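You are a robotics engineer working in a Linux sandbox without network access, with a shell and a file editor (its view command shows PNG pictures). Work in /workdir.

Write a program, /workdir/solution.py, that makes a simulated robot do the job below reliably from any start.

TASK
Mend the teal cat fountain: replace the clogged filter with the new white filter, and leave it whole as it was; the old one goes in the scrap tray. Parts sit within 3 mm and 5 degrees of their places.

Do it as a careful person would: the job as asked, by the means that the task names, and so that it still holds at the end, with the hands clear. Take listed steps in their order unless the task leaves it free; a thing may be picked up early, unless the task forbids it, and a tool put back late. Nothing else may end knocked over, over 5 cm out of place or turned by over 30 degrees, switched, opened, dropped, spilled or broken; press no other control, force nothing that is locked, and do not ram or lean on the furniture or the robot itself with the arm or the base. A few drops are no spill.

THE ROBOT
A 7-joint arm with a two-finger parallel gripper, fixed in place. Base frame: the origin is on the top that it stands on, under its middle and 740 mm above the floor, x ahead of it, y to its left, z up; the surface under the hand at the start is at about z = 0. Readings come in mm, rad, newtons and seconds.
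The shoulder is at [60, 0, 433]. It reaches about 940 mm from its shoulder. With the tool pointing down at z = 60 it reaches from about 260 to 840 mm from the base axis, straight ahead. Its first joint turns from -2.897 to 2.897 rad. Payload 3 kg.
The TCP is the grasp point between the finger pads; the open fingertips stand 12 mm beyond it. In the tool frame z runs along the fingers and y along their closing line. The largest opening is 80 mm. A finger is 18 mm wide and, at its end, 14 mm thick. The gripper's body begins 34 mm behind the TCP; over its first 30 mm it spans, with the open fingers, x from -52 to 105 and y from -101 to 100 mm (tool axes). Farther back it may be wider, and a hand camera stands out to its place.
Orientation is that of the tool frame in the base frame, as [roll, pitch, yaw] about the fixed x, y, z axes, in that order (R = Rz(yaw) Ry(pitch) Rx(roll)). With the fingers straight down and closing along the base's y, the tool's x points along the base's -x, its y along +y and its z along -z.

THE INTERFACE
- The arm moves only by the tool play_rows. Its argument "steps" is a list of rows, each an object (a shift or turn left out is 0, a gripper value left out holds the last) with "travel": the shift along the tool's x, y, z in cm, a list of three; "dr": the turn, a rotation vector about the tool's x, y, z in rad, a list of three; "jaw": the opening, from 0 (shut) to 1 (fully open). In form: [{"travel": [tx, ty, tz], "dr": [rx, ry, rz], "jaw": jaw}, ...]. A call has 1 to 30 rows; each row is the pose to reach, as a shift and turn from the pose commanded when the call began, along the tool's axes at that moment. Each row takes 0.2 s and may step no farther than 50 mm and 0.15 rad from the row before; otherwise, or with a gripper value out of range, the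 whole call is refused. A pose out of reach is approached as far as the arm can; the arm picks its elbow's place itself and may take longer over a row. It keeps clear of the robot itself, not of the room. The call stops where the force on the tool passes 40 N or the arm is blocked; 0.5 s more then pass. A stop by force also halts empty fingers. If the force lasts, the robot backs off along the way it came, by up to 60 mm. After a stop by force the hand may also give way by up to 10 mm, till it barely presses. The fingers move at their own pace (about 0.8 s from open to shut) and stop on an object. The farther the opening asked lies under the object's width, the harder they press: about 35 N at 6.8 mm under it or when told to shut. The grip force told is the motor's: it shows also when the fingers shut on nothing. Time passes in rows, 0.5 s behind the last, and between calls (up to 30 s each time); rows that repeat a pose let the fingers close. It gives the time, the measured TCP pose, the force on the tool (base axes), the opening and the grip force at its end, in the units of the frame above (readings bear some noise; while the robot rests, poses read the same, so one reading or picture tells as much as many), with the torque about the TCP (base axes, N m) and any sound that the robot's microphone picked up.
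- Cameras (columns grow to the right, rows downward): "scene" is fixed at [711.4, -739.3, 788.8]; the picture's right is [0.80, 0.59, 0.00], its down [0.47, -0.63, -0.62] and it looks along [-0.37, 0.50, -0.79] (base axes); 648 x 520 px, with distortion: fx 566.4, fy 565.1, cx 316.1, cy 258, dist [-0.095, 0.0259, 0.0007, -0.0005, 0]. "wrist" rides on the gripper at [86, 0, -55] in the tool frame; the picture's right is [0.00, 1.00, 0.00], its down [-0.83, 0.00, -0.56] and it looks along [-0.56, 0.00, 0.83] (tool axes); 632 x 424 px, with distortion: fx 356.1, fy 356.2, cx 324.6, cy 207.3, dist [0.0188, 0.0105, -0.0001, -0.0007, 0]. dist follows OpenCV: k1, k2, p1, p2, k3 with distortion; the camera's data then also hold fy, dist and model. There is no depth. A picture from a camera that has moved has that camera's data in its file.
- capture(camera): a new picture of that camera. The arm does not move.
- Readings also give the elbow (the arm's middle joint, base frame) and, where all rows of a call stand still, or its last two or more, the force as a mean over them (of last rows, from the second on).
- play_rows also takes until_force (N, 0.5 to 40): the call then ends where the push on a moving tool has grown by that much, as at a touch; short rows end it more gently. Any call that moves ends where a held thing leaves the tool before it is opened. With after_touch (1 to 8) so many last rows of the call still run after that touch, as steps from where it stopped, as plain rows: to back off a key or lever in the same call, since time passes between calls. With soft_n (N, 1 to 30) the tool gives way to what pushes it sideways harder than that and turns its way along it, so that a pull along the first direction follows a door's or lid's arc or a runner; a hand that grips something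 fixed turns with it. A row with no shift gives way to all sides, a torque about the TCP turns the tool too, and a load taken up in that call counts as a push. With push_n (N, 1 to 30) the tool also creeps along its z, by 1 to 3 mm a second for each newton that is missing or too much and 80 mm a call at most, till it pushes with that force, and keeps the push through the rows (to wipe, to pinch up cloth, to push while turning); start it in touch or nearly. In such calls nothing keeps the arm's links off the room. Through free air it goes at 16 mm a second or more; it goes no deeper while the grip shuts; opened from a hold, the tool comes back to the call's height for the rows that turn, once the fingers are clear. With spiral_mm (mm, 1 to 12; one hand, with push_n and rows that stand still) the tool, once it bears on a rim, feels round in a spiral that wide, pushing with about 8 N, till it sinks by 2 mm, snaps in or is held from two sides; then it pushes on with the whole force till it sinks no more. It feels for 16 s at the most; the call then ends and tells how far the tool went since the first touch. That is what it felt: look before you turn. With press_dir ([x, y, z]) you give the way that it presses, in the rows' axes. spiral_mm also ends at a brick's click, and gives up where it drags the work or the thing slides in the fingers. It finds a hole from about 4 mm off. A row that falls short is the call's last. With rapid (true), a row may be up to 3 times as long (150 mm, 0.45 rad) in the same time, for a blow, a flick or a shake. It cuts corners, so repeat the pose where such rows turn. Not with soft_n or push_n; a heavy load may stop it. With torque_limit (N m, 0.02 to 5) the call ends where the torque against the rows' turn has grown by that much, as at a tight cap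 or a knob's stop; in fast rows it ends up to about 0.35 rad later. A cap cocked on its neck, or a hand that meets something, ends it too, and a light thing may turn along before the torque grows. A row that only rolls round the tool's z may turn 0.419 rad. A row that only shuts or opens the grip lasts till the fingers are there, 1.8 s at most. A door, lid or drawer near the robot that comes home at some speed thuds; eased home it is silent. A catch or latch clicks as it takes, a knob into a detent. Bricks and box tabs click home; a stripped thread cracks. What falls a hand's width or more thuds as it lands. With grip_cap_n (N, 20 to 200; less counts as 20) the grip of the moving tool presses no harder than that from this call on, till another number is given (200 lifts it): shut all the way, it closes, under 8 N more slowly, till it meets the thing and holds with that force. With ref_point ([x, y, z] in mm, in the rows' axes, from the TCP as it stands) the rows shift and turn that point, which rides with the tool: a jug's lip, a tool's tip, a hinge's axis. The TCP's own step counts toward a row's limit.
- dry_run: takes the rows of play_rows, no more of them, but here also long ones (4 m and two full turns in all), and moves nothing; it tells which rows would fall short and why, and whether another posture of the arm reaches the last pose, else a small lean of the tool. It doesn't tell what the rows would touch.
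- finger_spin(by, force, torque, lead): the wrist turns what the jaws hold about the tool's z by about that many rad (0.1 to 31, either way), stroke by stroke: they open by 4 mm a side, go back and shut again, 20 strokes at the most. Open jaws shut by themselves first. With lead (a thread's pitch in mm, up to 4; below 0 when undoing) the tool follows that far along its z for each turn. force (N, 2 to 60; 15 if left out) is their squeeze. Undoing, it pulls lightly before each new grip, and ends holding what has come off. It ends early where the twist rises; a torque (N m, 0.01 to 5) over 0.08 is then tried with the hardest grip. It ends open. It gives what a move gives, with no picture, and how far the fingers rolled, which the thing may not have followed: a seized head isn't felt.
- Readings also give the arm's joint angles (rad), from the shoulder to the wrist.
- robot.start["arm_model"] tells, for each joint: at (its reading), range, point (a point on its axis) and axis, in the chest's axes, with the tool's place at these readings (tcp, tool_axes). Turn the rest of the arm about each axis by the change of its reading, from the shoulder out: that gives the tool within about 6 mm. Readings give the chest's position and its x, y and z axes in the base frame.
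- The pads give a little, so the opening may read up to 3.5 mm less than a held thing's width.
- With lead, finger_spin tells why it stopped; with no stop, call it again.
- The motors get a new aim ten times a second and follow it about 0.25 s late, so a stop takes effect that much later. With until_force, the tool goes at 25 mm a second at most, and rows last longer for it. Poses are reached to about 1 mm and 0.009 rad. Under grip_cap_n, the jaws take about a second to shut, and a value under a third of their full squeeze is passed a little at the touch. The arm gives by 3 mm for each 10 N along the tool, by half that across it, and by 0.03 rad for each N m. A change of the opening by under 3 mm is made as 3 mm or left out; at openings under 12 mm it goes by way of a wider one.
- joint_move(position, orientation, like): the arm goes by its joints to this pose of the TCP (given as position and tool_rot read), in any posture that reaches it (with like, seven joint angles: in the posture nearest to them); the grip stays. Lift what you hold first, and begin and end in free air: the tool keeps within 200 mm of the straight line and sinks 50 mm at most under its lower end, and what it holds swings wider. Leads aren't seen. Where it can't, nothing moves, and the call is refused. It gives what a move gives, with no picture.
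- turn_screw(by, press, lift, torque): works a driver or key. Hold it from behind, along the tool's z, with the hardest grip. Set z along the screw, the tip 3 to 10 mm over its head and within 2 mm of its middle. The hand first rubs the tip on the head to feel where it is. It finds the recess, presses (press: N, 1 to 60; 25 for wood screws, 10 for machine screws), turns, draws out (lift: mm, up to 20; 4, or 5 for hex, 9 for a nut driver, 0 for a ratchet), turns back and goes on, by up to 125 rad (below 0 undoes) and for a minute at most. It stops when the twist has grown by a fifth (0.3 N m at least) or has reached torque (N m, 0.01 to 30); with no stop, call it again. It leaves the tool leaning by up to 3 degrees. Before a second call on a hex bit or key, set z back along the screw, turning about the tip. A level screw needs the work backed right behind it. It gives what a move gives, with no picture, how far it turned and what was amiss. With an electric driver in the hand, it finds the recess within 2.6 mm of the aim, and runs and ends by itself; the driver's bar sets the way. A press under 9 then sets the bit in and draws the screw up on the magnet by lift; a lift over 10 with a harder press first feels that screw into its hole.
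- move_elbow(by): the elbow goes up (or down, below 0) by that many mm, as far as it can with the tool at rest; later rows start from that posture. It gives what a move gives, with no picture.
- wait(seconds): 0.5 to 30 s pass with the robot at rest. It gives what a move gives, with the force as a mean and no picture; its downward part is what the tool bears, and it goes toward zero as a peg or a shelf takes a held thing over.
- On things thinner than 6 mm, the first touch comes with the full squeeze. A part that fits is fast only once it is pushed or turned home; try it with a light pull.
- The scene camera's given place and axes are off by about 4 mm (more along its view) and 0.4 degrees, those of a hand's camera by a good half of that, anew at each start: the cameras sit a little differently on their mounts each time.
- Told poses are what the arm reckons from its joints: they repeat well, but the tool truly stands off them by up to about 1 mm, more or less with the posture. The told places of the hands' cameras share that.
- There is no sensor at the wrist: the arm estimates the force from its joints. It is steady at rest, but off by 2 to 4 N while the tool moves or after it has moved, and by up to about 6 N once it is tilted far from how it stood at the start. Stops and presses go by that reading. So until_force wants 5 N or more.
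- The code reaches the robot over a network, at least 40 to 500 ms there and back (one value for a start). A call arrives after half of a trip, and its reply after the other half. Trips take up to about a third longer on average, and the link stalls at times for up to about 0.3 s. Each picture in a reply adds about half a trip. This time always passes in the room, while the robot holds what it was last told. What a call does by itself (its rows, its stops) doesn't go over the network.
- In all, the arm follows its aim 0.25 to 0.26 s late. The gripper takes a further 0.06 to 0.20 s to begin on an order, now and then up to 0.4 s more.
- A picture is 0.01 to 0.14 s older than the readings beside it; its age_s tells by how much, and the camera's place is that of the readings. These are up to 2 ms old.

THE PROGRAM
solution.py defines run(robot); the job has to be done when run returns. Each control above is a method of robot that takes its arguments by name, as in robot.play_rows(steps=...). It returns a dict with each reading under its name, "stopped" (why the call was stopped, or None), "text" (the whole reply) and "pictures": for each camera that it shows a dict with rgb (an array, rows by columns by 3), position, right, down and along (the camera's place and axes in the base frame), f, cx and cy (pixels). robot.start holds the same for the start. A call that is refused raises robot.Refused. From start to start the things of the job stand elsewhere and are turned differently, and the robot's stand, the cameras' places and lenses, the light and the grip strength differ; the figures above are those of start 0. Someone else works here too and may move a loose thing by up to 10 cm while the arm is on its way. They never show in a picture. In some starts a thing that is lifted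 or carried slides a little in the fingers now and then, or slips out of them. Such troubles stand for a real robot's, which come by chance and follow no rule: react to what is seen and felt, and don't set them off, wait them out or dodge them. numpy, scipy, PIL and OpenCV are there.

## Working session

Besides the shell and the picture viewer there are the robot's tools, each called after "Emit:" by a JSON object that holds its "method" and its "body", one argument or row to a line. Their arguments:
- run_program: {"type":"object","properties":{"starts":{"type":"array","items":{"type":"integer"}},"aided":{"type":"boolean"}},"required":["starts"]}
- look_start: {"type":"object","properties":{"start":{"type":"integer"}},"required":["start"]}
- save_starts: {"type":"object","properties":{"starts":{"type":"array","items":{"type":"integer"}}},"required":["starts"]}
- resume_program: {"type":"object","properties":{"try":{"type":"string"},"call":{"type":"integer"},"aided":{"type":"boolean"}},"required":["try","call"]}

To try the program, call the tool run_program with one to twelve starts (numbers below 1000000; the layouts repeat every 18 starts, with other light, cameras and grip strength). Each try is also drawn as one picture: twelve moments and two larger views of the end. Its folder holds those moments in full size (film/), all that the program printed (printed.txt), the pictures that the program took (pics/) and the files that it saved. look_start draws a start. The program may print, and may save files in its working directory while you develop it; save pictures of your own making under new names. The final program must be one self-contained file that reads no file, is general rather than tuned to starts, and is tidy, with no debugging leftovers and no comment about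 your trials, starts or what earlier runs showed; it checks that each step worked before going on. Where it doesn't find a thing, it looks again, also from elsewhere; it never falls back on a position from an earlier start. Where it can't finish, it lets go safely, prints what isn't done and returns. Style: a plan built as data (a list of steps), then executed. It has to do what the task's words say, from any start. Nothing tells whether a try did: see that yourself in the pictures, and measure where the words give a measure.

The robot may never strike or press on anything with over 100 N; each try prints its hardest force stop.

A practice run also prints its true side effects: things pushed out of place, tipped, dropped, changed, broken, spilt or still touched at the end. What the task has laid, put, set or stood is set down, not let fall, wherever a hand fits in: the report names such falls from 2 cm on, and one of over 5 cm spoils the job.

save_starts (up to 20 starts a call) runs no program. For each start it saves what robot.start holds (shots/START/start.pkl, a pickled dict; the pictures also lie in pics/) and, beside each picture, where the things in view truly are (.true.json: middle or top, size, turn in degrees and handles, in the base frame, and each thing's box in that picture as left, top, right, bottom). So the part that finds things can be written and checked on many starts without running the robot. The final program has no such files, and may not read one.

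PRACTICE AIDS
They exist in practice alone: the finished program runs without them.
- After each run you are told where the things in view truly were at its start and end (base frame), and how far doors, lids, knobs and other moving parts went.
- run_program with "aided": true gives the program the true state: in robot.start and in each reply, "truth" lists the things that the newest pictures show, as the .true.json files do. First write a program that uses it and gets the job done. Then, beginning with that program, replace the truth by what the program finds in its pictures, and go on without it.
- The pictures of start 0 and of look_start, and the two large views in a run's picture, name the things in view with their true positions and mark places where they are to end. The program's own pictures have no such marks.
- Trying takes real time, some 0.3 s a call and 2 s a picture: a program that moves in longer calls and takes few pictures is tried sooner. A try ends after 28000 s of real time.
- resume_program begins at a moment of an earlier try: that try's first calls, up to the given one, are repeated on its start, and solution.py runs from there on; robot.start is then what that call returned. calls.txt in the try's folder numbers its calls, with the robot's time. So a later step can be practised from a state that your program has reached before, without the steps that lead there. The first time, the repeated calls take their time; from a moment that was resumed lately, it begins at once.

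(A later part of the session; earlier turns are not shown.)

```bash
cd /workdir && ls -la . src dev runs && cat src/a_head.py
```

```text
.:
total 40
drwxr-xr-x  8 agent agent 4096 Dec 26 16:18 .
drwxr-xr-x 22 root  root  4096 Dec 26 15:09 ..
drwxr-xr-x  2 agent agent 4096 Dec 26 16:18 dev
drwxr-xr-x  2 agent agent 4096 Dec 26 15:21 pics
drwxr-xr-x  9 agent agent 4096 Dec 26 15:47 runs
drwxr-xr-x 38 agent agent 4096 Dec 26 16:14 shots
-rw-r--r--  1 agent agent 6494 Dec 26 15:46 solution.py
drwxr-xr-x  2 agent agent 4096 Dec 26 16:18 src
drwxr-xr-x  3 agent agent 4096 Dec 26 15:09 start0

dev:
total 80
drwxr-xr-x 2 agent agent 4096 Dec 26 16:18 .
drwxr-xr-x 8 agent agent 4096 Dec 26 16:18 ..
-rw-r--r-- 1 agent agent 2139 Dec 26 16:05 ba.pkl
-rw-r--r-- 1 agent agent 3187 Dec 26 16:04 ba.py
-rw-r--r-- 1 agent agent 1312 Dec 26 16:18 common.py
-rw-r--r-- 1 agent agent 2518 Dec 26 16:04 ds8.py
-rw-r--r-- 1 agent agent  996 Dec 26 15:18 e1.py
-rw-r--r-- 1 agent agent 1745 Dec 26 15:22 e2.py
-rw-r--r-- 1 agent agent  655 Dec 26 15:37 e3.py
-rw-r--r-- 1 agent agent 1610 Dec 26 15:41 e4.py
-rw-r--r-- 1 agent agent 3063 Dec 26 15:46 e5.py
-rw-r--r-- 1 agent agent 3431 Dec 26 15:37 lib0.py
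-rw-r--r-- 1 agent agent 1044 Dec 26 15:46 m1.py
-rw-r--r-- 1 agent agent 1565 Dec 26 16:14 m2.py
-rw-r--r-- 1 agent agent 1099 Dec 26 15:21 mont.py
-rw-r--r-- 1 agent agent  623 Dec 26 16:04 prof.py
-rw-r--r-- 1 agent agent 1430 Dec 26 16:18 t1.py
-rw-r--r-- 1 agent agent 1482 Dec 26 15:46 v0.py
-rw-r--r-- 1 agent agent 7932 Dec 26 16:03 vis.py

runs:
total 36
drwxr-xr-x 9 agent agent 4096 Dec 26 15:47 .
drwxr-xr-x 8 agent agent 4096 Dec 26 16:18 ..
drwxr-xr-x 4 agent agent 4096 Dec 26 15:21 002_start5
drwxr-xr-x 4 agent agent 4096 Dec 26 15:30 003_start5
drwxr-xr-x 4 agent agent 4096 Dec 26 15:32 004_start5
drwxr-xr-x 3 agent agent 4096 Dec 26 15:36 005_start5
drwxr-xr-x 4 agent agent 4096 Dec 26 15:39 006_start5
drwxr-xr-x 4 agent agent 4096 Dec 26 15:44 007_start5
drwxr-xr-x 4 agent agent 4096 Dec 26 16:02 008_start5

src:
total 36
drwxr-xr-x 2 agent agent  4096 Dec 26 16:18 .
drwxr-xr-x 8 agent agent  4096 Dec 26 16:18 ..
-rw-r--r-- 1 agent agent  8427 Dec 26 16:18 a_head.py
-rw-r--r-- 1 agent agent 13876 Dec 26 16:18 b_vision.py
"""Replaces the clogged filter of the cat fountain.

The fountain is a loose stack on the basin's post: filter, pump cover, riser pipe, dish, spout.
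The upper parts are set aside on free table, the filters are changed and the stack is built up again.
All parts are round, so each is found by fitting its profile to the edges in a picture.
Lengths are in mm, angles in rad, forces in N; places are in the base frame.
"""
from collections import namedtuple
from functools import cached_property

import cv2
import numpy as np
from scipy.optimize import least_squares
from scipy.spatial.transform import Rotation

# profile: (radius, height) corners; seat: height of its foot in the whole fountain; rests_on: the part
# below it; grip: height of the TCP over its foot; width: the opening that holds it; tint: its colour class.
Kind = namedtuple("Kind", "profile seat rests_on grip width tint")
RING = [(14.1, 0), (22, 0), (23.5, 1.4), (23.5, 30.4), (22.2, 31.8), (14.1, 31.8)]
KINDS = {
    "basin": Kind([(0, 0), (84.3, 0), (93.6, 62.6), (89.4, 62.6), (79.9, 11.6), (75, 6.5), (32.4, 6.5),
                   (32.4, 9.6), (30, 9.6), (30, 6.5), (12.8, 6.5), (12.8, 37.3), (11.8, 38.7), (4.8, 38.7),
                   (4.8, 59.6), (3.7, 61.8), (0, 61.8)], 0, None, None, None, "teal"),
    "clogged filter": Kind(RING, 7, "basin", 29, 45.7, "brown"),
    "white filter": Kind(RING, 7, "basin", 28, 45.7, "pale"),
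    "pump cover": Kind([(24.6, 0), (28.6, 0), (28.6, 36.8), (26.6, 38.9), (5.9, 38.9), (5.9, 36), (24.6, 36)],
                       7, "basin", 29, 56, "pale"),
    "riser pipe": Kind([(6, 0), (18.1, 0), (18.1, 2.3), (11.4, 2.9), (12.1, 27.5), (7.1, 27.5), (7.1, 60.2),
                        (5.9, 61.5), (3.7, 61.5), (3.7, 22), (6, 22)], 46.9, "basin", 42, 13.3, "pale"),
    "dish": Kind([(7.4, 0), (58, 0), (66.1, 12.4), (64.4, 12.4), (57, 1), (17, 1), (17, 18.3), (16, 19.5),
                  (7.4, 19.5)], 74.8, "riser pipe", 16, 32.9, "pale"),
    "spout": Kind([(7.5, 0), (16, 0), (16, 15.3), (13, 20.4), (2.7, 23.5), (2.7, 12), (7.5, 12)],
                  96.9, "riser pipe", 14, 31, "yellow"),
}
TRAY_SIZE, TRAY_RIM, TRAY_FLOOR = (120, 100), 22, 4
LEAFLET_HALF, LEAFLET_LEAN, LEAFLET_TOP = 210, 153, 265
UP = np.array([0.0, 0.0, 1.0])


class Trouble(Exception):
    """A step did not work out and may be tried again."""


# ---------------------------------------------------------------- geometry

def unit(v):
    return v / np.maximum(np.linalg.norm(v, axis=-1, keepdims=True), 1e-9)


def spin(rotvec):
    return Rotation.from_rotvec(rotvec).as_matrix()


def wrap(angle):
    return (angle + np.pi) % (2 * np.pi) - np.pi


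def bearing(point):
    return np.arctan2(point[1], point[0])


def at_height(point, z):
    return np.array([point[0], point[1], z], float)


def ring(radius, z, count):
    turn = 2 * np.pi * np.arange(count) / count
    return np.stack([radius * np.cos(turn), radius * np.sin(turn), np.full(count, float(z))], 1)


def disc(radius, step):
    """Level offsets on a square grid, out to the radius."""
    line = step * np.arange(-int(radius / step), int(radius / step) + 1)
    points = np.stack([*np.meshgrid(line, line), np.zeros((len(line),) * 2)], -1).reshape(-1, 3)
    return points[np.linalg.norm(points, axis=1) <= radius]


def peaks(points, scores, apart, count):
    """Indices of the best scores whose points lie well apart."""
    scores, best = scores.astype(float), []
    while len(best) < count and len(scores) and scores.max() > 0:
        best.append(int(scores.argmax()))
        scores[np.linalg.norm(points - points[best[-1]], axis=1) < apart] = 0
    return best


class Body:
    """A round part, placed by the middle of its foot and the direction of its axis."""

    def __init__(self, name, foot, axis=UP):
        self.name, self.kind = name, KINDS[name]
        self.profile = np.array(self.kind.profile, float)
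        self.radius, self.height = self.profile.max(0)
        self.foot, self.axis = np.array(foot, float), unit(np.array(axis, float))

    @property
    def middle(self):
        return self.point(self.height / 2)

    @property
    def tilt(self):
        return np.arccos(np.clip(self.axis[2], -1, 1))

    @cached_property
    def frame(self):
        side = np.eye(3)[np.argmin(np.abs(self.axis))]
        first = unit(side - self.axis * (side @ self.axis))
        return np.stack([first, np.cross(self.axis, first), self.axis], 1)

    @cached_property
    def cloud(self):
        """Points all over its surface."""
        rings = []
        for here, there in zip(self.profile, np.roll(self.profile, -1, 0)):
            for r, z in np.linspace(here, there, 1 + int(np.linalg.norm(there - here) / 10), endpoint=False):
                rings.append(ring(r, z, max(8, int(r * 0.7))))
        return self.foot + np.concatenate(rings) @ self.frame.T

    def point(self, height):
        return self.foot + height * self.axis

    def moved(self, shift=np.zeros(3), turn=np.eye(3), pivot=np.zeros(3)):
        return Body(self.name, pivot + turn @ (self.foot - pivot) + shift, turn @ self.axis)

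    def hides(self, points, eye):
        """Which of the points this body hides from the eye."""
        p, d = (points - self.foot) @ self.frame, (eye - points) @ self.frame
        (r0, z0), (r1, z1) = self.profile.T[:, :, None], np.roll(self.profile, -1, 0).T[:, :, None]
        flat = z1 == z0
        slope = (r1 - r0) / np.where(flat, 1, z1 - z0)
        rp, rd = r0 + slope * (p[:, 2] - z0), slope * d[:, 2]
        a = d[:, 0] ** 2 + d[:, 1] ** 2 - rd ** 2
        b = p[:, 0] * d[:, 0] + p[:, 1] * d[:, 1] - rp * rd
        c = p[:, 0] ** 2 + p[:, 1] ** 2 - rp ** 2
        with np.errstate(all="ignore"):
            t = (z0 - p[:, 2]) / d[:, 2]
            r = np.hypot(p[:, 0] + t * d[:, 0], p[:, 1] + t * d[:, 1])
            hit = flat & (t > 0) & (t < 1) & ((r - r0) * (r - r1) <= 0)
            root = np.sqrt(b * b - a * c)
            for t in ((-b - root) / a, (-b + root) / a):
                z = p[:, 2] + t * d[:, 2]
                hit |= ~flat & (t > 0) & (t < 1) & ((z - z0) * (z - z1) <= 0)
        return hit.any(0)

    def edges(self, view, others=(), spacing=4.0):
        """Unhidden points of its creases and outlines, with their normals in the picture."""
        eye = (view.origin - self.foot) @ self.frame
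        step = spacing * np.linalg.norm(eye) / view.focal[0]
        ahead = np.roll(self.profile, -1, 0)
        along = unit(ahead - self.profile)
        out = np.stack([along[:, 1], -along[:, 0]], 1)
        corner = unit(out + np.roll(out, 1, 0))
        rows = []
        for i, (r, z) in enumerate(self.profile):
            if r > 0:
                count = int(np.clip(2 * np.pi * r / step, 6, 160))
                turn = bearing(eye) + 2 * np.pi * (np.arange(count) + 0.5) / count
                rows.append(np.broadcast_arrays(turn, r, z, *corner[i], 1.0, 0.0, 0.0))
            count = int(np.linalg.norm(ahead[i] - self.profile[i]) / step)
            if out[i, 0] > 0.05 and count:
                cosine = (r - out[i, 1] * (eye[2] - z) / out[i, 0]) / max(np.hypot(*eye[:2]), 1e-6)
                side = np.linspace(self.profile[i], ahead[i], 2 * count + 1)[1::2].T
                for sign in (-1, 1) if abs(cosine) < 1 else ():
                    turn = bearing(eye) + sign * np.arccos(cosine)
                    rows.append(np.broadcast_arrays(turn, *side, *out[i], 0.0, *along[i]))
        turn, r, z, out_r, out_z, around, run_r, run_z = np.concatenate(rows, 1)[:, :, None]
        radial = np.hstack([np.cos(turn), np.sin(turn), 0 * turn]) @ self.frame.T
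        points = self.foot + radial * r + self.axis * z
        lifted = points + 0.15 * (radial * out_r + self.axis * out_z)
        tangent = np.cross(self.axis, radial) * around + radial * run_r + self.axis * run_z
        keep = np.arange(len(points))
        for body in (self, *others):
            keep = keep[~body.hides(lifted[keep], view.origin)]
        return points[keep], view.normals(points[keep], tangent[keep])


def leaflet_points(place, along, up):
    """Points of the leaflet's leaning sheet; place is (x, y, yaw) of the middle of its lower edge."""
    along, up = np.broadcast_arrays(along, up)
    local = np.stack([along * LEAFLET_HALF, up * LEAFLET_LEAN, np.maximum(up, 0) * LEAFLET_TOP], -1)
    return local.reshape(-1, 3) @ spin(UP * place[2]).T + at_height(place, 0)
```

```bash
cd /workdir && cat src/b_vision.py
```

```text
# ---------------------------------------------------------------- vision

class View:
    """One picture with its camera model, its colour classes and its edge strengths."""

    BINS = 12

    def __init__(self, picture, mount=np.zeros(6)):
        self.rgb = np.ascontiguousarray(picture["rgb"], np.uint8)
        self.size = np.array(self.rgb.shape[1::-1])
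        self.focal = np.array([picture["f"], picture.get("fy", picture["f"])], float)
        self.centre = np.array([picture["cx"], picture["cy"]], float)
        self.dist = np.array(picture.get("dist", np.zeros(5)), float)
        self.told_origin = np.array(picture["position"], float)
        axes = np.array([picture["right"], picture["down"], picture["along"]], float).T
        self.told_axes = Rotation.from_matrix(axes).as_matrix()
        self.remount(mount)
        tone = cv2.GaussianBlur(np.sqrt(self.rgb.astype(np.float32) + 8), (0, 0), 0.7)
        self.gx, self.gy = cv2.Sobel(tone, -1, 1, 0) / 8, cv2.Sobel(tone, -1, 0, 1) / 8
        self.grain = max(0.03, float(np.median(np.linalg.norm(self.gx, axis=2))))
        self.covered = np.zeros(self.rgb.shape[:2], np.uint8)

    def remount(self, mount):
        """Corrects the told camera pose by a shift and a turn, both in the camera's axes."""
        self.origin = self.told_origin + self.told_axes @ mount[:3]
        self.axes = self.told_axes @ spin(mount[3:])

    def project(self, points):
        q = (points - self.origin) @ self.axes
        depth = np.maximum(q[..., 2], 1.0)
        x, y = np.clip(q[..., 0] / depth, -1.3, 1.3), np.clip(q[..., 1] / depth, -1.3, 1.3)
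        k1, k2, p1, p2, k3 = self.dist
        r2 = x * x + y * y
        k = 1 + r2 * (k1 + r2 * (k2 + r2 * k3))
        bent = np.stack([x * k + 2 * p1 * x * y + p2 * (r2 + 2 * x * x),
                         y * k + p1 * (r2 + 2 * y * y) + 2 * p2 * x * y], -1)
        return bent * self.focal + self.centre

    def normals(self, points, tangents):
        run = unit(self.project(points + 0.1 * tangents) - self.project(points))
        return np.stack([run[:, 1], -run[:, 0]], 1)

    def pixel_size(self, point):
        return np.linalg.norm(point - self.origin) / self.focal[0]

    def cover(self, points):
        """Leaves the convex hull of these points out of all searches."""
        cv2.fillConvexPoly(self.covered, cv2.convexHull(np.rint(self.project(points)).astype(np.int32)), 1)

    def pick(self, image, uv):
        px = np.clip(np.rint(uv), 0, self.size - 1).astype(np.int32)
        return image[px[..., 1], px[..., 0]]

    def shows(self, uv):
        return np.all((uv >= 3) & (uv <= self.size - 4), axis=-1) & (self.pick(self.covered, uv) == 0)

    def tinted(self, tint, points):
        """Which of the points are in view and of that colour class."""
        uv = self.project(points)
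        return self.shows(uv) & self.pick(self.tints[tint], uv)

    @cached_property
    def tints(self):
        colour = cv2.GaussianBlur(self.rgb.astype(np.float32), (0, 0), 1.0) + 4
        light = colour.sum(2)
        r, g, b = np.moveaxis(colour, 2, 0) / light
        tints = {"table": (b - g > 0.025) & (r - g > -0.12 * (b - g)) & (r - b < 0.03) & (light > 45),
                 "teal": (g - r > 0.04) & (b - r > 0.04),
                 "red": (r - g > 0.24) & (r - b > 0.24) & (np.abs(g - b) < 0.35 * (r - g)),
                 "yellow": (g - b > 0.15) & (r - g > -0.01),
                 "brown": (g - b > 0.03) & (r - b > 0.03)}
        tints["pale"] = np.ptp([r, g, b], axis=0) < 0.09
        tints["paper"] = ~tints["table"] & (light > 200)
        return tints

    def strength(self, gx, gy, nx, ny):
        """The gradient across an edge of this normal, and how clear that edge is from 0 to 1."""
        across = np.sqrt(np.einsum("...c,...c", *[gx * nx + gy * ny] * 2))
        along = np.sqrt(np.einsum("...c,...c", *[gy * nx - gx * ny] * 2))
        clear = np.maximum(across - 1.5 * along - self.grain, 0)
        return across, clear / (clear + 2.5 * self.grain)

    @cached_property
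    def edge_maps(self):
        """Edge clearness for each direction, widened by a pixel, less that of mere clutter."""
        maps = []
        for angle in np.pi * np.arange(self.BINS, dtype=np.float32) / self.BINS:
            wide = cv2.dilate(self.strength(self.gx, self.gy, np.cos(angle), np.sin(angle))[1], np.ones((3, 3)))
            maps.append(wide - 0.6 * cv2.blur(wide, (15, 15)))
        return np.array(maps)

    def scan(self, points, normals, shifts):
        """How well the edge points meet the picture's edges under each shift."""
        uv = self.project(points + shifts[:, None])
        shown = self.shows(uv)
        px = np.clip(np.rint(uv), 0, self.size - 1).astype(np.int32)
        bins = np.rint(np.arctan2(normals[:, 1], normals[:, 0]) * self.BINS / np.pi).astype(int) % self.BINS
        found = self.edge_maps[bins, px[..., 1], px[..., 0]] * shown
        return found.sum(1) / np.maximum(shown.sum(1), max(12, 0.5 * len(points)))

    def match(self, uv, normals, sigma):
        """For each point, the offset to the picture's edge near it, the trust in it and its clearness."""
        reach = np.ceil(2.5 * sigma + 1)
        offsets = np.arange(-reach, reach + 0.1, 0.5)
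        probes = (uv[:, None] + offsets[:, None] * normals[:, None]).astype(np.float32)
        gx, gy = (cv2.remap(g, probes, None, cv2.INTER_LINEAR) for g in (self.gx, self.gy))
        across, clear = self.strength(gx, gy, *normals.T[:, :, None, None])
        left, mid, right = across[:, :-2], across[:, 1:-1], across[:, 2:]
        peak = (mid > left) & (mid >= right) & self.shows(uv)[:, None]
        where = offsets[1:-1] + 0.25 * peak * (left - right) / np.where(peak, left - 2 * mid + right, -1)
        weight = peak * clear[:, 1:-1] * np.exp(-0.5 * (where / sigma) ** 2)
        total = weight.sum(1)
        offset = (weight * where).sum(1) / np.maximum(total, 1e-9)
        return offset, total / (total + 0.25) / (1 + (offset / sigma) ** 2), weight.max(1)

    def slopes(self, points, normals):
        """Pixels across the edge for each mm that a point moves along the base's axes."""
        uv = self.project(points)
        return np.stack([((self.project(points + 0.01 * e) - uv) * normals).sum(1) / 0.01 for e in np.eye(3)], 1)


Fit = namedtuple("Fit", "bodies score")


def outline(view, bodies, others=(), spacing=4.0):
    """The edge points and normals of a group of bodies."""
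    found = [b.edges(view, [o for o in (*bodies, *others) if o is not b], spacing) for b in bodies]
    return tuple(np.concatenate(column) for column in zip(*found))


def agreement(view, bodies, others=()):
    """From 0 to 1, how clearly the picture shows these bodies just there."""
    points, normals = outline(view, bodies, others)
    uv = view.project(points)
    shown = view.shows(uv).sum()
    if shown < 12:
        return 0.0
    return float(view.match(uv, normals, 1.0)[2].sum() / max(shown, 0.4 * len(points)))


def refine(view, bodies, others, spread, frame=np.eye(3)):
    """Moves a group onto the picture's edges; spread is the expected shift and turn along the frame's axes."""
    stiffness, done = 1 / np.array(spread, float) ** 2, np.zeros(6)
    for sigma in (2.0, 1.4, 1.0, 0.8):
        points, normals = outline(view, bodies, others)
        if len(points) < 12:
            break
        for _ in range(2):
            pivot = bodies[0].middle
            offset, trust, _ = view.match(view.project(points), normals, sigma)
            slope = view.slopes(points, normals)
            jac = np.hstack([slope @ frame, np.cross(points - pivot, slope) @ frame])
            step = np.linalg.solve(jac.T @ (jac * trust[:, None]) + np.diag(stiffness),
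                                   jac.T @ (trust * offset) - stiffness * done)
            done += step
            shift, turn = frame @ step[:3], spin(frame @ step[3:])
            points = pivot + (points - pivot) @ turn.T + shift
            bodies = [b.moved(shift, turn, pivot) for b in bodies]
    return Fit(bodies, agreement(view, bodies, others))


STANDING = (5, 5, 0.3, 1e-4, 1e-4, 1e-4)


def colouring(view, body):
    """From 0 to 1, how much of the body has its own colour."""
    uv = view.project(0.85 * body.cloud + 0.15 * body.middle)
    shown = view.shows(uv)
    return float(view.pick(view.tints[body.kind.tint], uv)[shown].sum() / max(shown.sum(), 1))


def search(view, bodies, others, radius, count=3, spread=STANDING):
    """The best fits of a group within the radius of where it is thought to be, best first."""
    first = bodies[0]
    pixel = view.pixel_size(first.middle)
    tile = max(12.0, 0.07 * pixel * view.focal[0])
    shifts, scores = [], []
    for centre in disc(radius + 0.7 * tile, 2 * tile):
        there = [b.moved(centre) for b in bodies]
        probes = there[0].cloud[::9]
        if not view.tinted(first.kind.tint, probes + disc(1.5 * tile, tile / 2)[:, None]).any():
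            continue
        near = disc(1.45 * tile, 2.2 * view.pixel_size(there[0].middle))
        near = near[(np.abs(near).max(1) <= tile + pixel) & (np.linalg.norm(near + centre, axis=1) <= radius)]
        points, normals = outline(view, there, others, max(3.0, first.radius / pixel / 7))
        if len(near) and len(points):
            shifts.append(near + centre)
            scores.append(view.scan(points, normals, near))
    if not shifts:
        return []
    shifts, scores = np.concatenate(shifts), np.concatenate(scores)
    fits = [refine(view, [b.moved(shifts[i]) for b in bodies], others, spread)
            for i in peaks(shifts, scores, max(4 * pixel, radius / 15), count)]
    return sorted(fits, key=lambda fit: -fit.score)


def calibrate(views, bodies):
    """The hand camera's error of mounting, from pictures of one standing group with the hand turned."""
    stiffness = 1 / np.array([3, 3, 3, 0.005, 0.005, 0.005, 10, 10]) ** 2
    known = np.zeros(8)
    for sigma in (4, 3, 3, 2, 2, 1.5, 1, 1, 0.8, 0.8):
        lhs, rhs = np.diag(stiffness), -stiffness * known
        group = [b.moved(at_height(known[6:], 0)) for b in bodies]
        for view in views:
            view.remount(known[:6])
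            points, normals = outline(view, group)
            offset, trust, _ = view.match(view.project(points), normals, sigma)
            slope = view.slopes(points, normals)
            jac = np.hstack([-slope @ view.told_axes, -np.cross(points - view.origin, slope) @ view.axes,
                             slope[:, :2]])
            lhs, rhs = lhs + jac.T @ (jac * trust[:, None]), rhs + jac.T @ (trust * offset)
        known += np.linalg.solve(lhs, rhs)
    for view in views:
        view.remount(known[:6])
    return known[:6], [b.moved(at_height(known[6:], 0)) for b in bodies]


class Plan:
    """A grid on a level plane, for pictures laid out as seen from above."""

    def __init__(self, centre, half, cell, z=0.0):
        line = np.arange(-half, half + cell / 2, cell)
        x, y = np.meshgrid(centre[0] + line, centre[1] + line)
        self.cell, self.points = cell, np.stack([x, y, np.full_like(x, z)], -1)

    def of(self, tint, views):
        return np.any([view.tinted(tint, self.points) for view in views], axis=0)


def find_tray(view, near, half):
    """The tray's (x, y, yaw) as a red patch of its size, or None."""
    plan = Plan(near, half, 2.0, 0.7 * TRAY_RIM)
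    patches = cv2.findContours(plan.of("red", [view]).astype(np.uint8), cv2.RETR_EXTERNAL, cv2.CHAIN_APPROX_NONE)[0]
    best, least = None, 22
    for patch in patches:
        (x, y), (a, b), angle = cv2.minAreaRect(patch)
        sides = plan.cell * np.array([max(a, b), min(a, b)])
        miss = np.abs(sides - 4 - TRAY_SIZE).max()
        if miss < least and cv2.contourArea(patch) > 0.7 * a * b:
            corner = plan.points[0, 0]
            best = np.array([corner[0] + plan.cell * x, corner[1] + plan.cell * y,
                             np.radians(angle) + (np.pi / 2 if b > a else 0)])
            least = miss
    return best


def find_leaflet(views):
    """The leaflet's (x, y, yaw), as a sheet that rises from the table along an edge of its width, or None."""
    plan = Plan((0, 0), 1100, 8.0)
    table = plan.of("table", views)
    sides = table.astype(np.float32) - (plan.of("paper", views) & ~table)
    patch = Plan((0, 0), 272, plan.cell).points
    places, scores = [], []
    for yaw in np.radians(np.arange(0, 360, 3)):
        along, behind = np.moveaxis(patch @ spin(UP * yaw)[:, :2], -1, 0)
        along, back, front = np.abs(along), np.abs(behind - 16) < 12, np.abs(behind + 16) < 12
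        zones = ((front & (along < 260), 0.35), (back & (along < 200), -0.35), (back & (np.abs(along - 245) < 22), 0.3))
        score = cv2.filter2D(sides, -1, sum(share * zone / zone.sum() for zone, share in zones).astype(np.float32))
        spot = np.unravel_index(score.argmax(), score.shape)
        places.append([*plan.points[spot][:2], yaw])
        scores.append(score[spot])
    places, best, most = np.array(places), None, 0.12
    line = np.linspace(0.03, 0.97, 24)
    along = np.concatenate([2 * line - 1, 2 * line - 1, 0 * line - 1, 0 * line + 1])
    up = np.concatenate([0 * line, 0 * line + 1, line, line])
    level = np.arange(len(up)) < 2 * len(line)
    shifts = disc(36, 3)
    for i in peaks(places * [1, 1, 300], np.array(scores), 100, 5):
        for turn in np.radians(np.arange(-3, 3.1, 1)):
            place = places[i] + [0, 0, turn]
            points = leaflet_points(place, along, up)
            tangents = unit(leaflet_points(place, along + 0.01 * level, up + 0.01 * ~level) - points)
            score = scores[i] * np.max([v.scan(points, v.normals(points, tangents), shifts) for v in views], axis=0)
            if score.max() > most:
                best, most = place + shifts[score.argmax()], score.max()
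    return best
```

```bash
cd /workdir && cat dev/common.py dev/lib0.py dev/e5.py dev/t1.py dev/mont.py
```

```text
import sys, glob, pickle, json, time, os
src=''.join(open(f).read() for f in sorted(glob.glob('/workdir/src/*.py')))
exec(compile(src,'sol','exec'))
np.set_printoptions(precision=2,suppress=True,linewidth=200)
def things(s):
    o={}
    for k in (s%18,s%18+18):
        for c in ('scene','wrist'):
            for t in json.load(open(f'/workdir/shots/{k}/pics/000_{c}.true.json'))['things']: o[t['name']]=t
    return o
def draw(v,bodies,scale=1,crop=None,text=''):
    im=cv2.resize(v.rgb[:,:,::-1],None,fx=scale,fy=scale,interpolation=cv2.INTER_CUBIC if scale>=1 else cv2.INTER_AREA)
    for b in bodies:
        p,n=b.edges(v,[o for o in bodies if o is not b]); uv=v.project(p)
        for u in (uv[v.shows(uv)]+.5)*scale-.5: cv2.circle(im,(int(round(u[0]*16)),int(round(u[1]*16))),int(max(8,16*scale/3)),(0,0,255),-1,cv2.LINE_AA,4)
    if crop: im=im[int(crop[1]*scale):int(crop[3]*scale),int(crop[0]*scale):int(crop[2]*scale)].copy()
    cv2.putText(im,text,(4,14),0,0.45,(0,255,255),1)
    return im
def tile(ims,cols,out='/workdir/pics/a.png'):
    h=max(i.shape[0] for i in ims); w=max(i.shape[1] for i in ims); rows=(len(ims)+cols-1)//cols
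    W=np.zeros((rows*h,cols*w,3),np.uint8)
    for k,i in enumerate(ims): W[k//cols*h:k//cols*h+i.shape[0],k%cols*w:k%cols*w+i.shape[1]]=i
    cv2.imwrite(out,W)
import numpy as np, cv2, pickle, time
from scipy.spatial.transform import Rotation as Rot

def down(yaw):
    """tool pointing down, camera looking along the heading yaw"""
    c, s = np.cos(yaw), np.sin(yaw)
    return np.array([[-c, -s, 0], [-s, c, 0], [0, 0, -1.0]])

class Arm:
    def __init__(self, robot):
        self.robot = robot; self.r = robot.start; self.log = []; self.n = 0
    @property
    def p(self): return np.array(self.r['position'], float)
    @property
    def R(self): return Rot.from_euler('xyz', self.r['tool_rot']).as_matrix()
    def show(self, tag):
        r = self.r
        print(tag, 't', r['time'], 'p', r['position'], 'rot', r['tool_rot'], 'F', r['ft_force'], 'T', r['ft_torque'], 'w', r['width'], 'g', r['grip_force'], 'stop', r['stopped'], list(r.get('pictures', {})))
    def go(self, p=None, R=None, jaw=None, step=40., hold=1, tag='', **kw):
        p0, R0 = self.p, self.R
        p = p0 if p is None else np.array(p, float); R = R0 if R is None else R
        d = R0.T @ (p - p0); w = Rot.from_matrix(R0.T @ R).as_rotvec()
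        n = int(min(30 - hold, max(1, np.ceil(np.linalg.norm(d) / step), np.ceil(np.linalg.norm(w) / 0.14))))
        rows = [dict(travel=list(d * k / n / 10), dr=list(w * k / n)) for k in range(1, n + 1)]
        rows += [dict(rows[-1]) for _ in range(hold)]
        if jaw is not None: rows[0]['jaw'] = jaw
        self.r = self.robot.play_rows(steps=rows, **kw)
        self.show(tag + ' ->' + str(np.round(p, 1)))
        return self.r
    def grip(self, mm, **kw):
        self.r = self.robot.play_rows(steps=[dict(jaw=mm / 80.)] * 3, **kw)
        self.show('grip %.0f' % mm)
    def shot(self, name, cam='wrist'):
        r = self.robot.capture(camera=cam)
        d = dict(r['pictures'][cam]); d['truth'] = r.get('truth'); d['tcp'] = self.p; d['R'] = self.R; d['width'] = self.r['width']; d['name'] = name
        pickle.dump(d, open('%03d_%s.pkl' % (self.n, name), 'wb')); self.n += 1
        return r
def truth(r, name):
    t = r['truth']
    if isinstance(t, dict): t = t['things']
    for x in t:
        if x['name'] == name: return x

class Chain:
    def __init__(self, start):
        m = start['arm_model']
        A = np.array(start['chest axes']).T; o = np.array(start['chest position'])
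        self.at = np.array(m['at']); self.range = np.array(m['range'])
        self.pts = np.array(m['point']) @ A.T + o; self.axes = np.array(m['axis']) @ A.T
        self.axes /= np.linalg.norm(self.axes, axis=1)[:, None]
        self.tcp = A @ np.array(m['tcp']) + o
        self.tool = Rot.from_matrix(A @ np.array(m['tool_axes']).T).as_matrix()
    def fk(self, q):
        R, t = np.eye(3), np.zeros(3); pts, axes = [], []
        for p, a, d in zip(self.pts, self.axes, np.array(q) - self.at):
            pts.append(R @ p + t); axes.append(R @ a)
            Q = Rot.from_rotvec(a * d).as_matrix()
            t = t + R @ (p - Q @ p); R = R @ Q
        return R @ self.tcp + t, R @ self.tool, np.array(pts), np.array(axes)
    def upright(self, p, R):
        from scipy.optimize import least_squares
        b = np.arctan2(p[1], p[0]); yaw = np.arctan2(-R[1, 0], -R[0, 0])
        j7 = (b - yaw + 0.785 + np.pi) % (2 * np.pi) - np.pi - 0.785
        def full(x): return np.array([b, x[0], 0, x[1], 0, np.pi - x[0] - x[1], j7])
        s = least_squares(lambda x: self.fk(full(x))[0] - p, [0.3, 2.2])
        return full(s.x), np.linalg.norm(s.fun)
class Arm2(Arm):
    def __init__(s, robot):
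        Arm.__init__(s, robot); s.cp, s.cR = s.p, s.R
    def go(s, p=None, R=None, jaw=None, step=35., hold=1, tag='', **kw):
        p0, R0 = s.cp, s.cR
        p = p0 if p is None else np.array(p, float); R = R0 if R is None else R
        d = R0.T @ (p - p0); w = Rot.from_matrix(R0.T @ R).as_rotvec()
        n = int(min(30 - hold, max(1, np.ceil(np.linalg.norm(d) / step), np.ceil(np.linalg.norm(w) / 0.14))))
        rows = [dict(travel=list(d * k / n / 10), dr=list(w * k / n)) for k in range(1, n + 1)]
        rows += [dict(rows[-1]) for _ in range(hold)]
        if jaw is not None: rows[0]['jaw'] = jaw
        s.r = s.robot.play_rows(steps=rows, **kw)
        if s.r['stopped'] and 'row\'s line' in s.r['stopped']:
            u = (p - p0) / np.linalg.norm(p - p0); s.cp = p0 + u * ((s.p - p0) @ u)
        elif s.r['stopped'] or np.linalg.norm(s.p - p) > 3: s.cp, s.cR = s.p, s.R; print('RESYNC', s.r['text'])
        else: s.cp, s.cR = p + 0.2 * (s.p - p), R
        s.show(tag + ' ->' + str(np.round(p, 1)))
def tr(r, names):
    for t in r['truth']:
        if any(n in t['name'] for n in names): print('    ', t)
def run(robot):
    a = Arm2(robot)
    c = np.array(truth(robot.start, 'cat fountain basin')['centre'][:2])
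    wf = np.array(truth(robot.start, 'white filter')['centre'][:2])
    tray = np.array(truth(robot.start, 'scrap tray')['centre'][:2])
    R = down(0.)
    def at(xy, z, R=R, **kw): a.go([*xy, z], R, **kw)
    def views(name, xy, z):
        at(xy, z); a.shot(name + '_a')
        for k, y in enumerate((-1.0, 1.0)):
            at(xy, z, down(y)); a.shot(name + '_' + 'bc'[k])
        at(xy, z + 10); at(xy - [50, 0], z + 10); a.shot(name + '_d'); at(xy + [30, 0], z + 10); a.shot(name + '_e'); at(xy, z + 10)
    parts = [('spout', 111, 97, (470, -190)), ('dish', 93, 75, (590, -130)), ('riser', 88, 47, (720, -130)), ('cover', 36, 7, (450, -90)), ('clog', 35, 7, tray)]
    for name, zg, zf, s in parts:
        s = np.array(s, float)
        at(a.p[:2], 170); at(c, 170, jaw=1.)
        views('stack_' + name, c, zg + 45)
        at(c, zg, step=15); a.grip(0); a.shot('held_' + name)
        at(c, zg + 60, step=10); r = a.shot('lift_' + name); tr(r, [name])
        at(c, 160); at(s, 160); a.shot('air_' + name)
        z = zg - zf + (4 if name == 'clog' else 0)
        at(s, z + 8); at(s, z - 6, step=2, until_force=6); a.grip(80)
        at(s, z + 60); views('parked_' + name, s, z + 60)
    at(a.p[:2], 170); at(c, 170); views('stack_empty', c, 80)
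    at(a.p[:2], 170); at(wf, 170); views('parked_white', wf, 85)
    for name, zg, zf, s in [('white', 35, 7, wf)] + parts[3::-1]:
        s = np.array(s, float); z = zg - zf
        at(a.p[:2], 160); at(s, 160); at(s, z, step=20); a.grip(0); at(s, 160); a.shot('air2_' + name); at(c, 160)
        top = 66 if zf < 60 else 110
        at(c, z + top + 4); a.shot('hover_' + name)
        at(c, zg - 4, step=4, until_force=6); a.shot('seat_' + name); a.grip(80); at(c, zg + 45); r = a.shot('done_' + name); tr(r, [name])
from common import *
STACK=['basin','pump cover','riser pipe','dish','spout']
for s in range(int(sys.argv[1]),int(sys.argv[2])):
    d=pickle.load(open(f'shots/{s}/start.pkl','rb')); T=things(s)
    vs=[View(d['pictures'][c]) for c in ('scene','wrist')]; v=vs[0]
    t=time.time(); L=find_leaflet(vs); t1=time.time()-t
    if 'leaflet' in T and L is not None:
        y=np.radians(T['leaflet']['yaw']); e=np.array(T['leaflet']['centre'][:2])+96.5*np.array([np.sin(y),-np.cos(y)])
        le='%s %.0f'%(np.round(L[:2]-e),np.degrees(wrap(L[2]-y)))
    else: le=str(L)
    if L is not None:
        for w in vs: w.cover(leaflet_points(L,np.array([[-1],[1]]),np.array([0,1])))
    t=time.time(); F=search(v,[Body(n,[300,200,KINDS[n].seat]) for n in STACK],[],700); t2=time.time()-t
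    c=np.array(T['cat fountain basin']['centre'][:2])
    t=time.time(); W=search(v,[Body('white filter',[*c,0])],F[0].bodies,600,count=6); t3=time.time()-t
    w=np.array(T['white filter']['centre'][:2])
    tr=find_tray(v,c,700)
    print(s,'leaf',le,'| basin',[(int(np.linalg.norm(f.bodies[0].foot[:2]-c)),round(f.score,2),round(colouring(v,f.bodies[0]),2)) for f in F[:2]],'| filt',[(int(np.linalg.norm(f.bodies[0].foot[:2]-w)),round(f.score,2),round(colouring(v,f.bodies[0]),2)) for f in W[:2]],'| tray',None if tr is None else np.round(tr[:2]-T['scrap tray']['centre'][:2]) if 'scrap tray' in T else 'ok?','%.1f %.1f %.1f'%(t1,t2,t3),flush=True)
import sys, pickle, glob, numpy as np, cv2
def mont(files, out, cols=3, scale=1.0, crop=None):
    ims=[]
    for f in files:
        if f.endswith('.pkl'): im=pickle.load(open(f,'rb'))['rgb'][:,:,::-1].copy()
        else: im=cv2.imread(f)
        if crop: im=im[crop[1]:crop[3],crop[0]:crop[2]]
        im=cv2.resize(im,None,fx=scale,fy=scale,interpolation=cv2.INTER_CUBIC if scale>1 else cv2.INTER_AREA)
        cv2.putText(im,'/'.join(f.split('/')[-2:])[-34:-4],(4,14),0,0.45,(0,255,255),1)
        ims.append(im)
    h=max(i.shape[0] for i in ims); w=max(i.shape[1] for i in ims)
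    rows=(len(ims)+cols-1)//cols
    W=np.zeros((rows*h,cols*w,3),np.uint8)
    for k,i in enumerate(ims): W[k//cols*h:k//cols*h+i.shape[0],k%cols*w:k%cols*w+i.shape[1]]=i
    cv2.imwrite(out,W)
if __name__=='__main__':
    import argparse
    ap=argparse.ArgumentParser(); ap.add_argument('out'); ap.add_argument('files',nargs='+'); ap.add_argument('-c',type=int,default=3); ap.add_argument('-s',type=float,default=1); ap.add_argument('-k',type=int,nargs=4)
    a=ap.parse_args(); mont(a.files,a.out,a.c,a.s,a.k)
```

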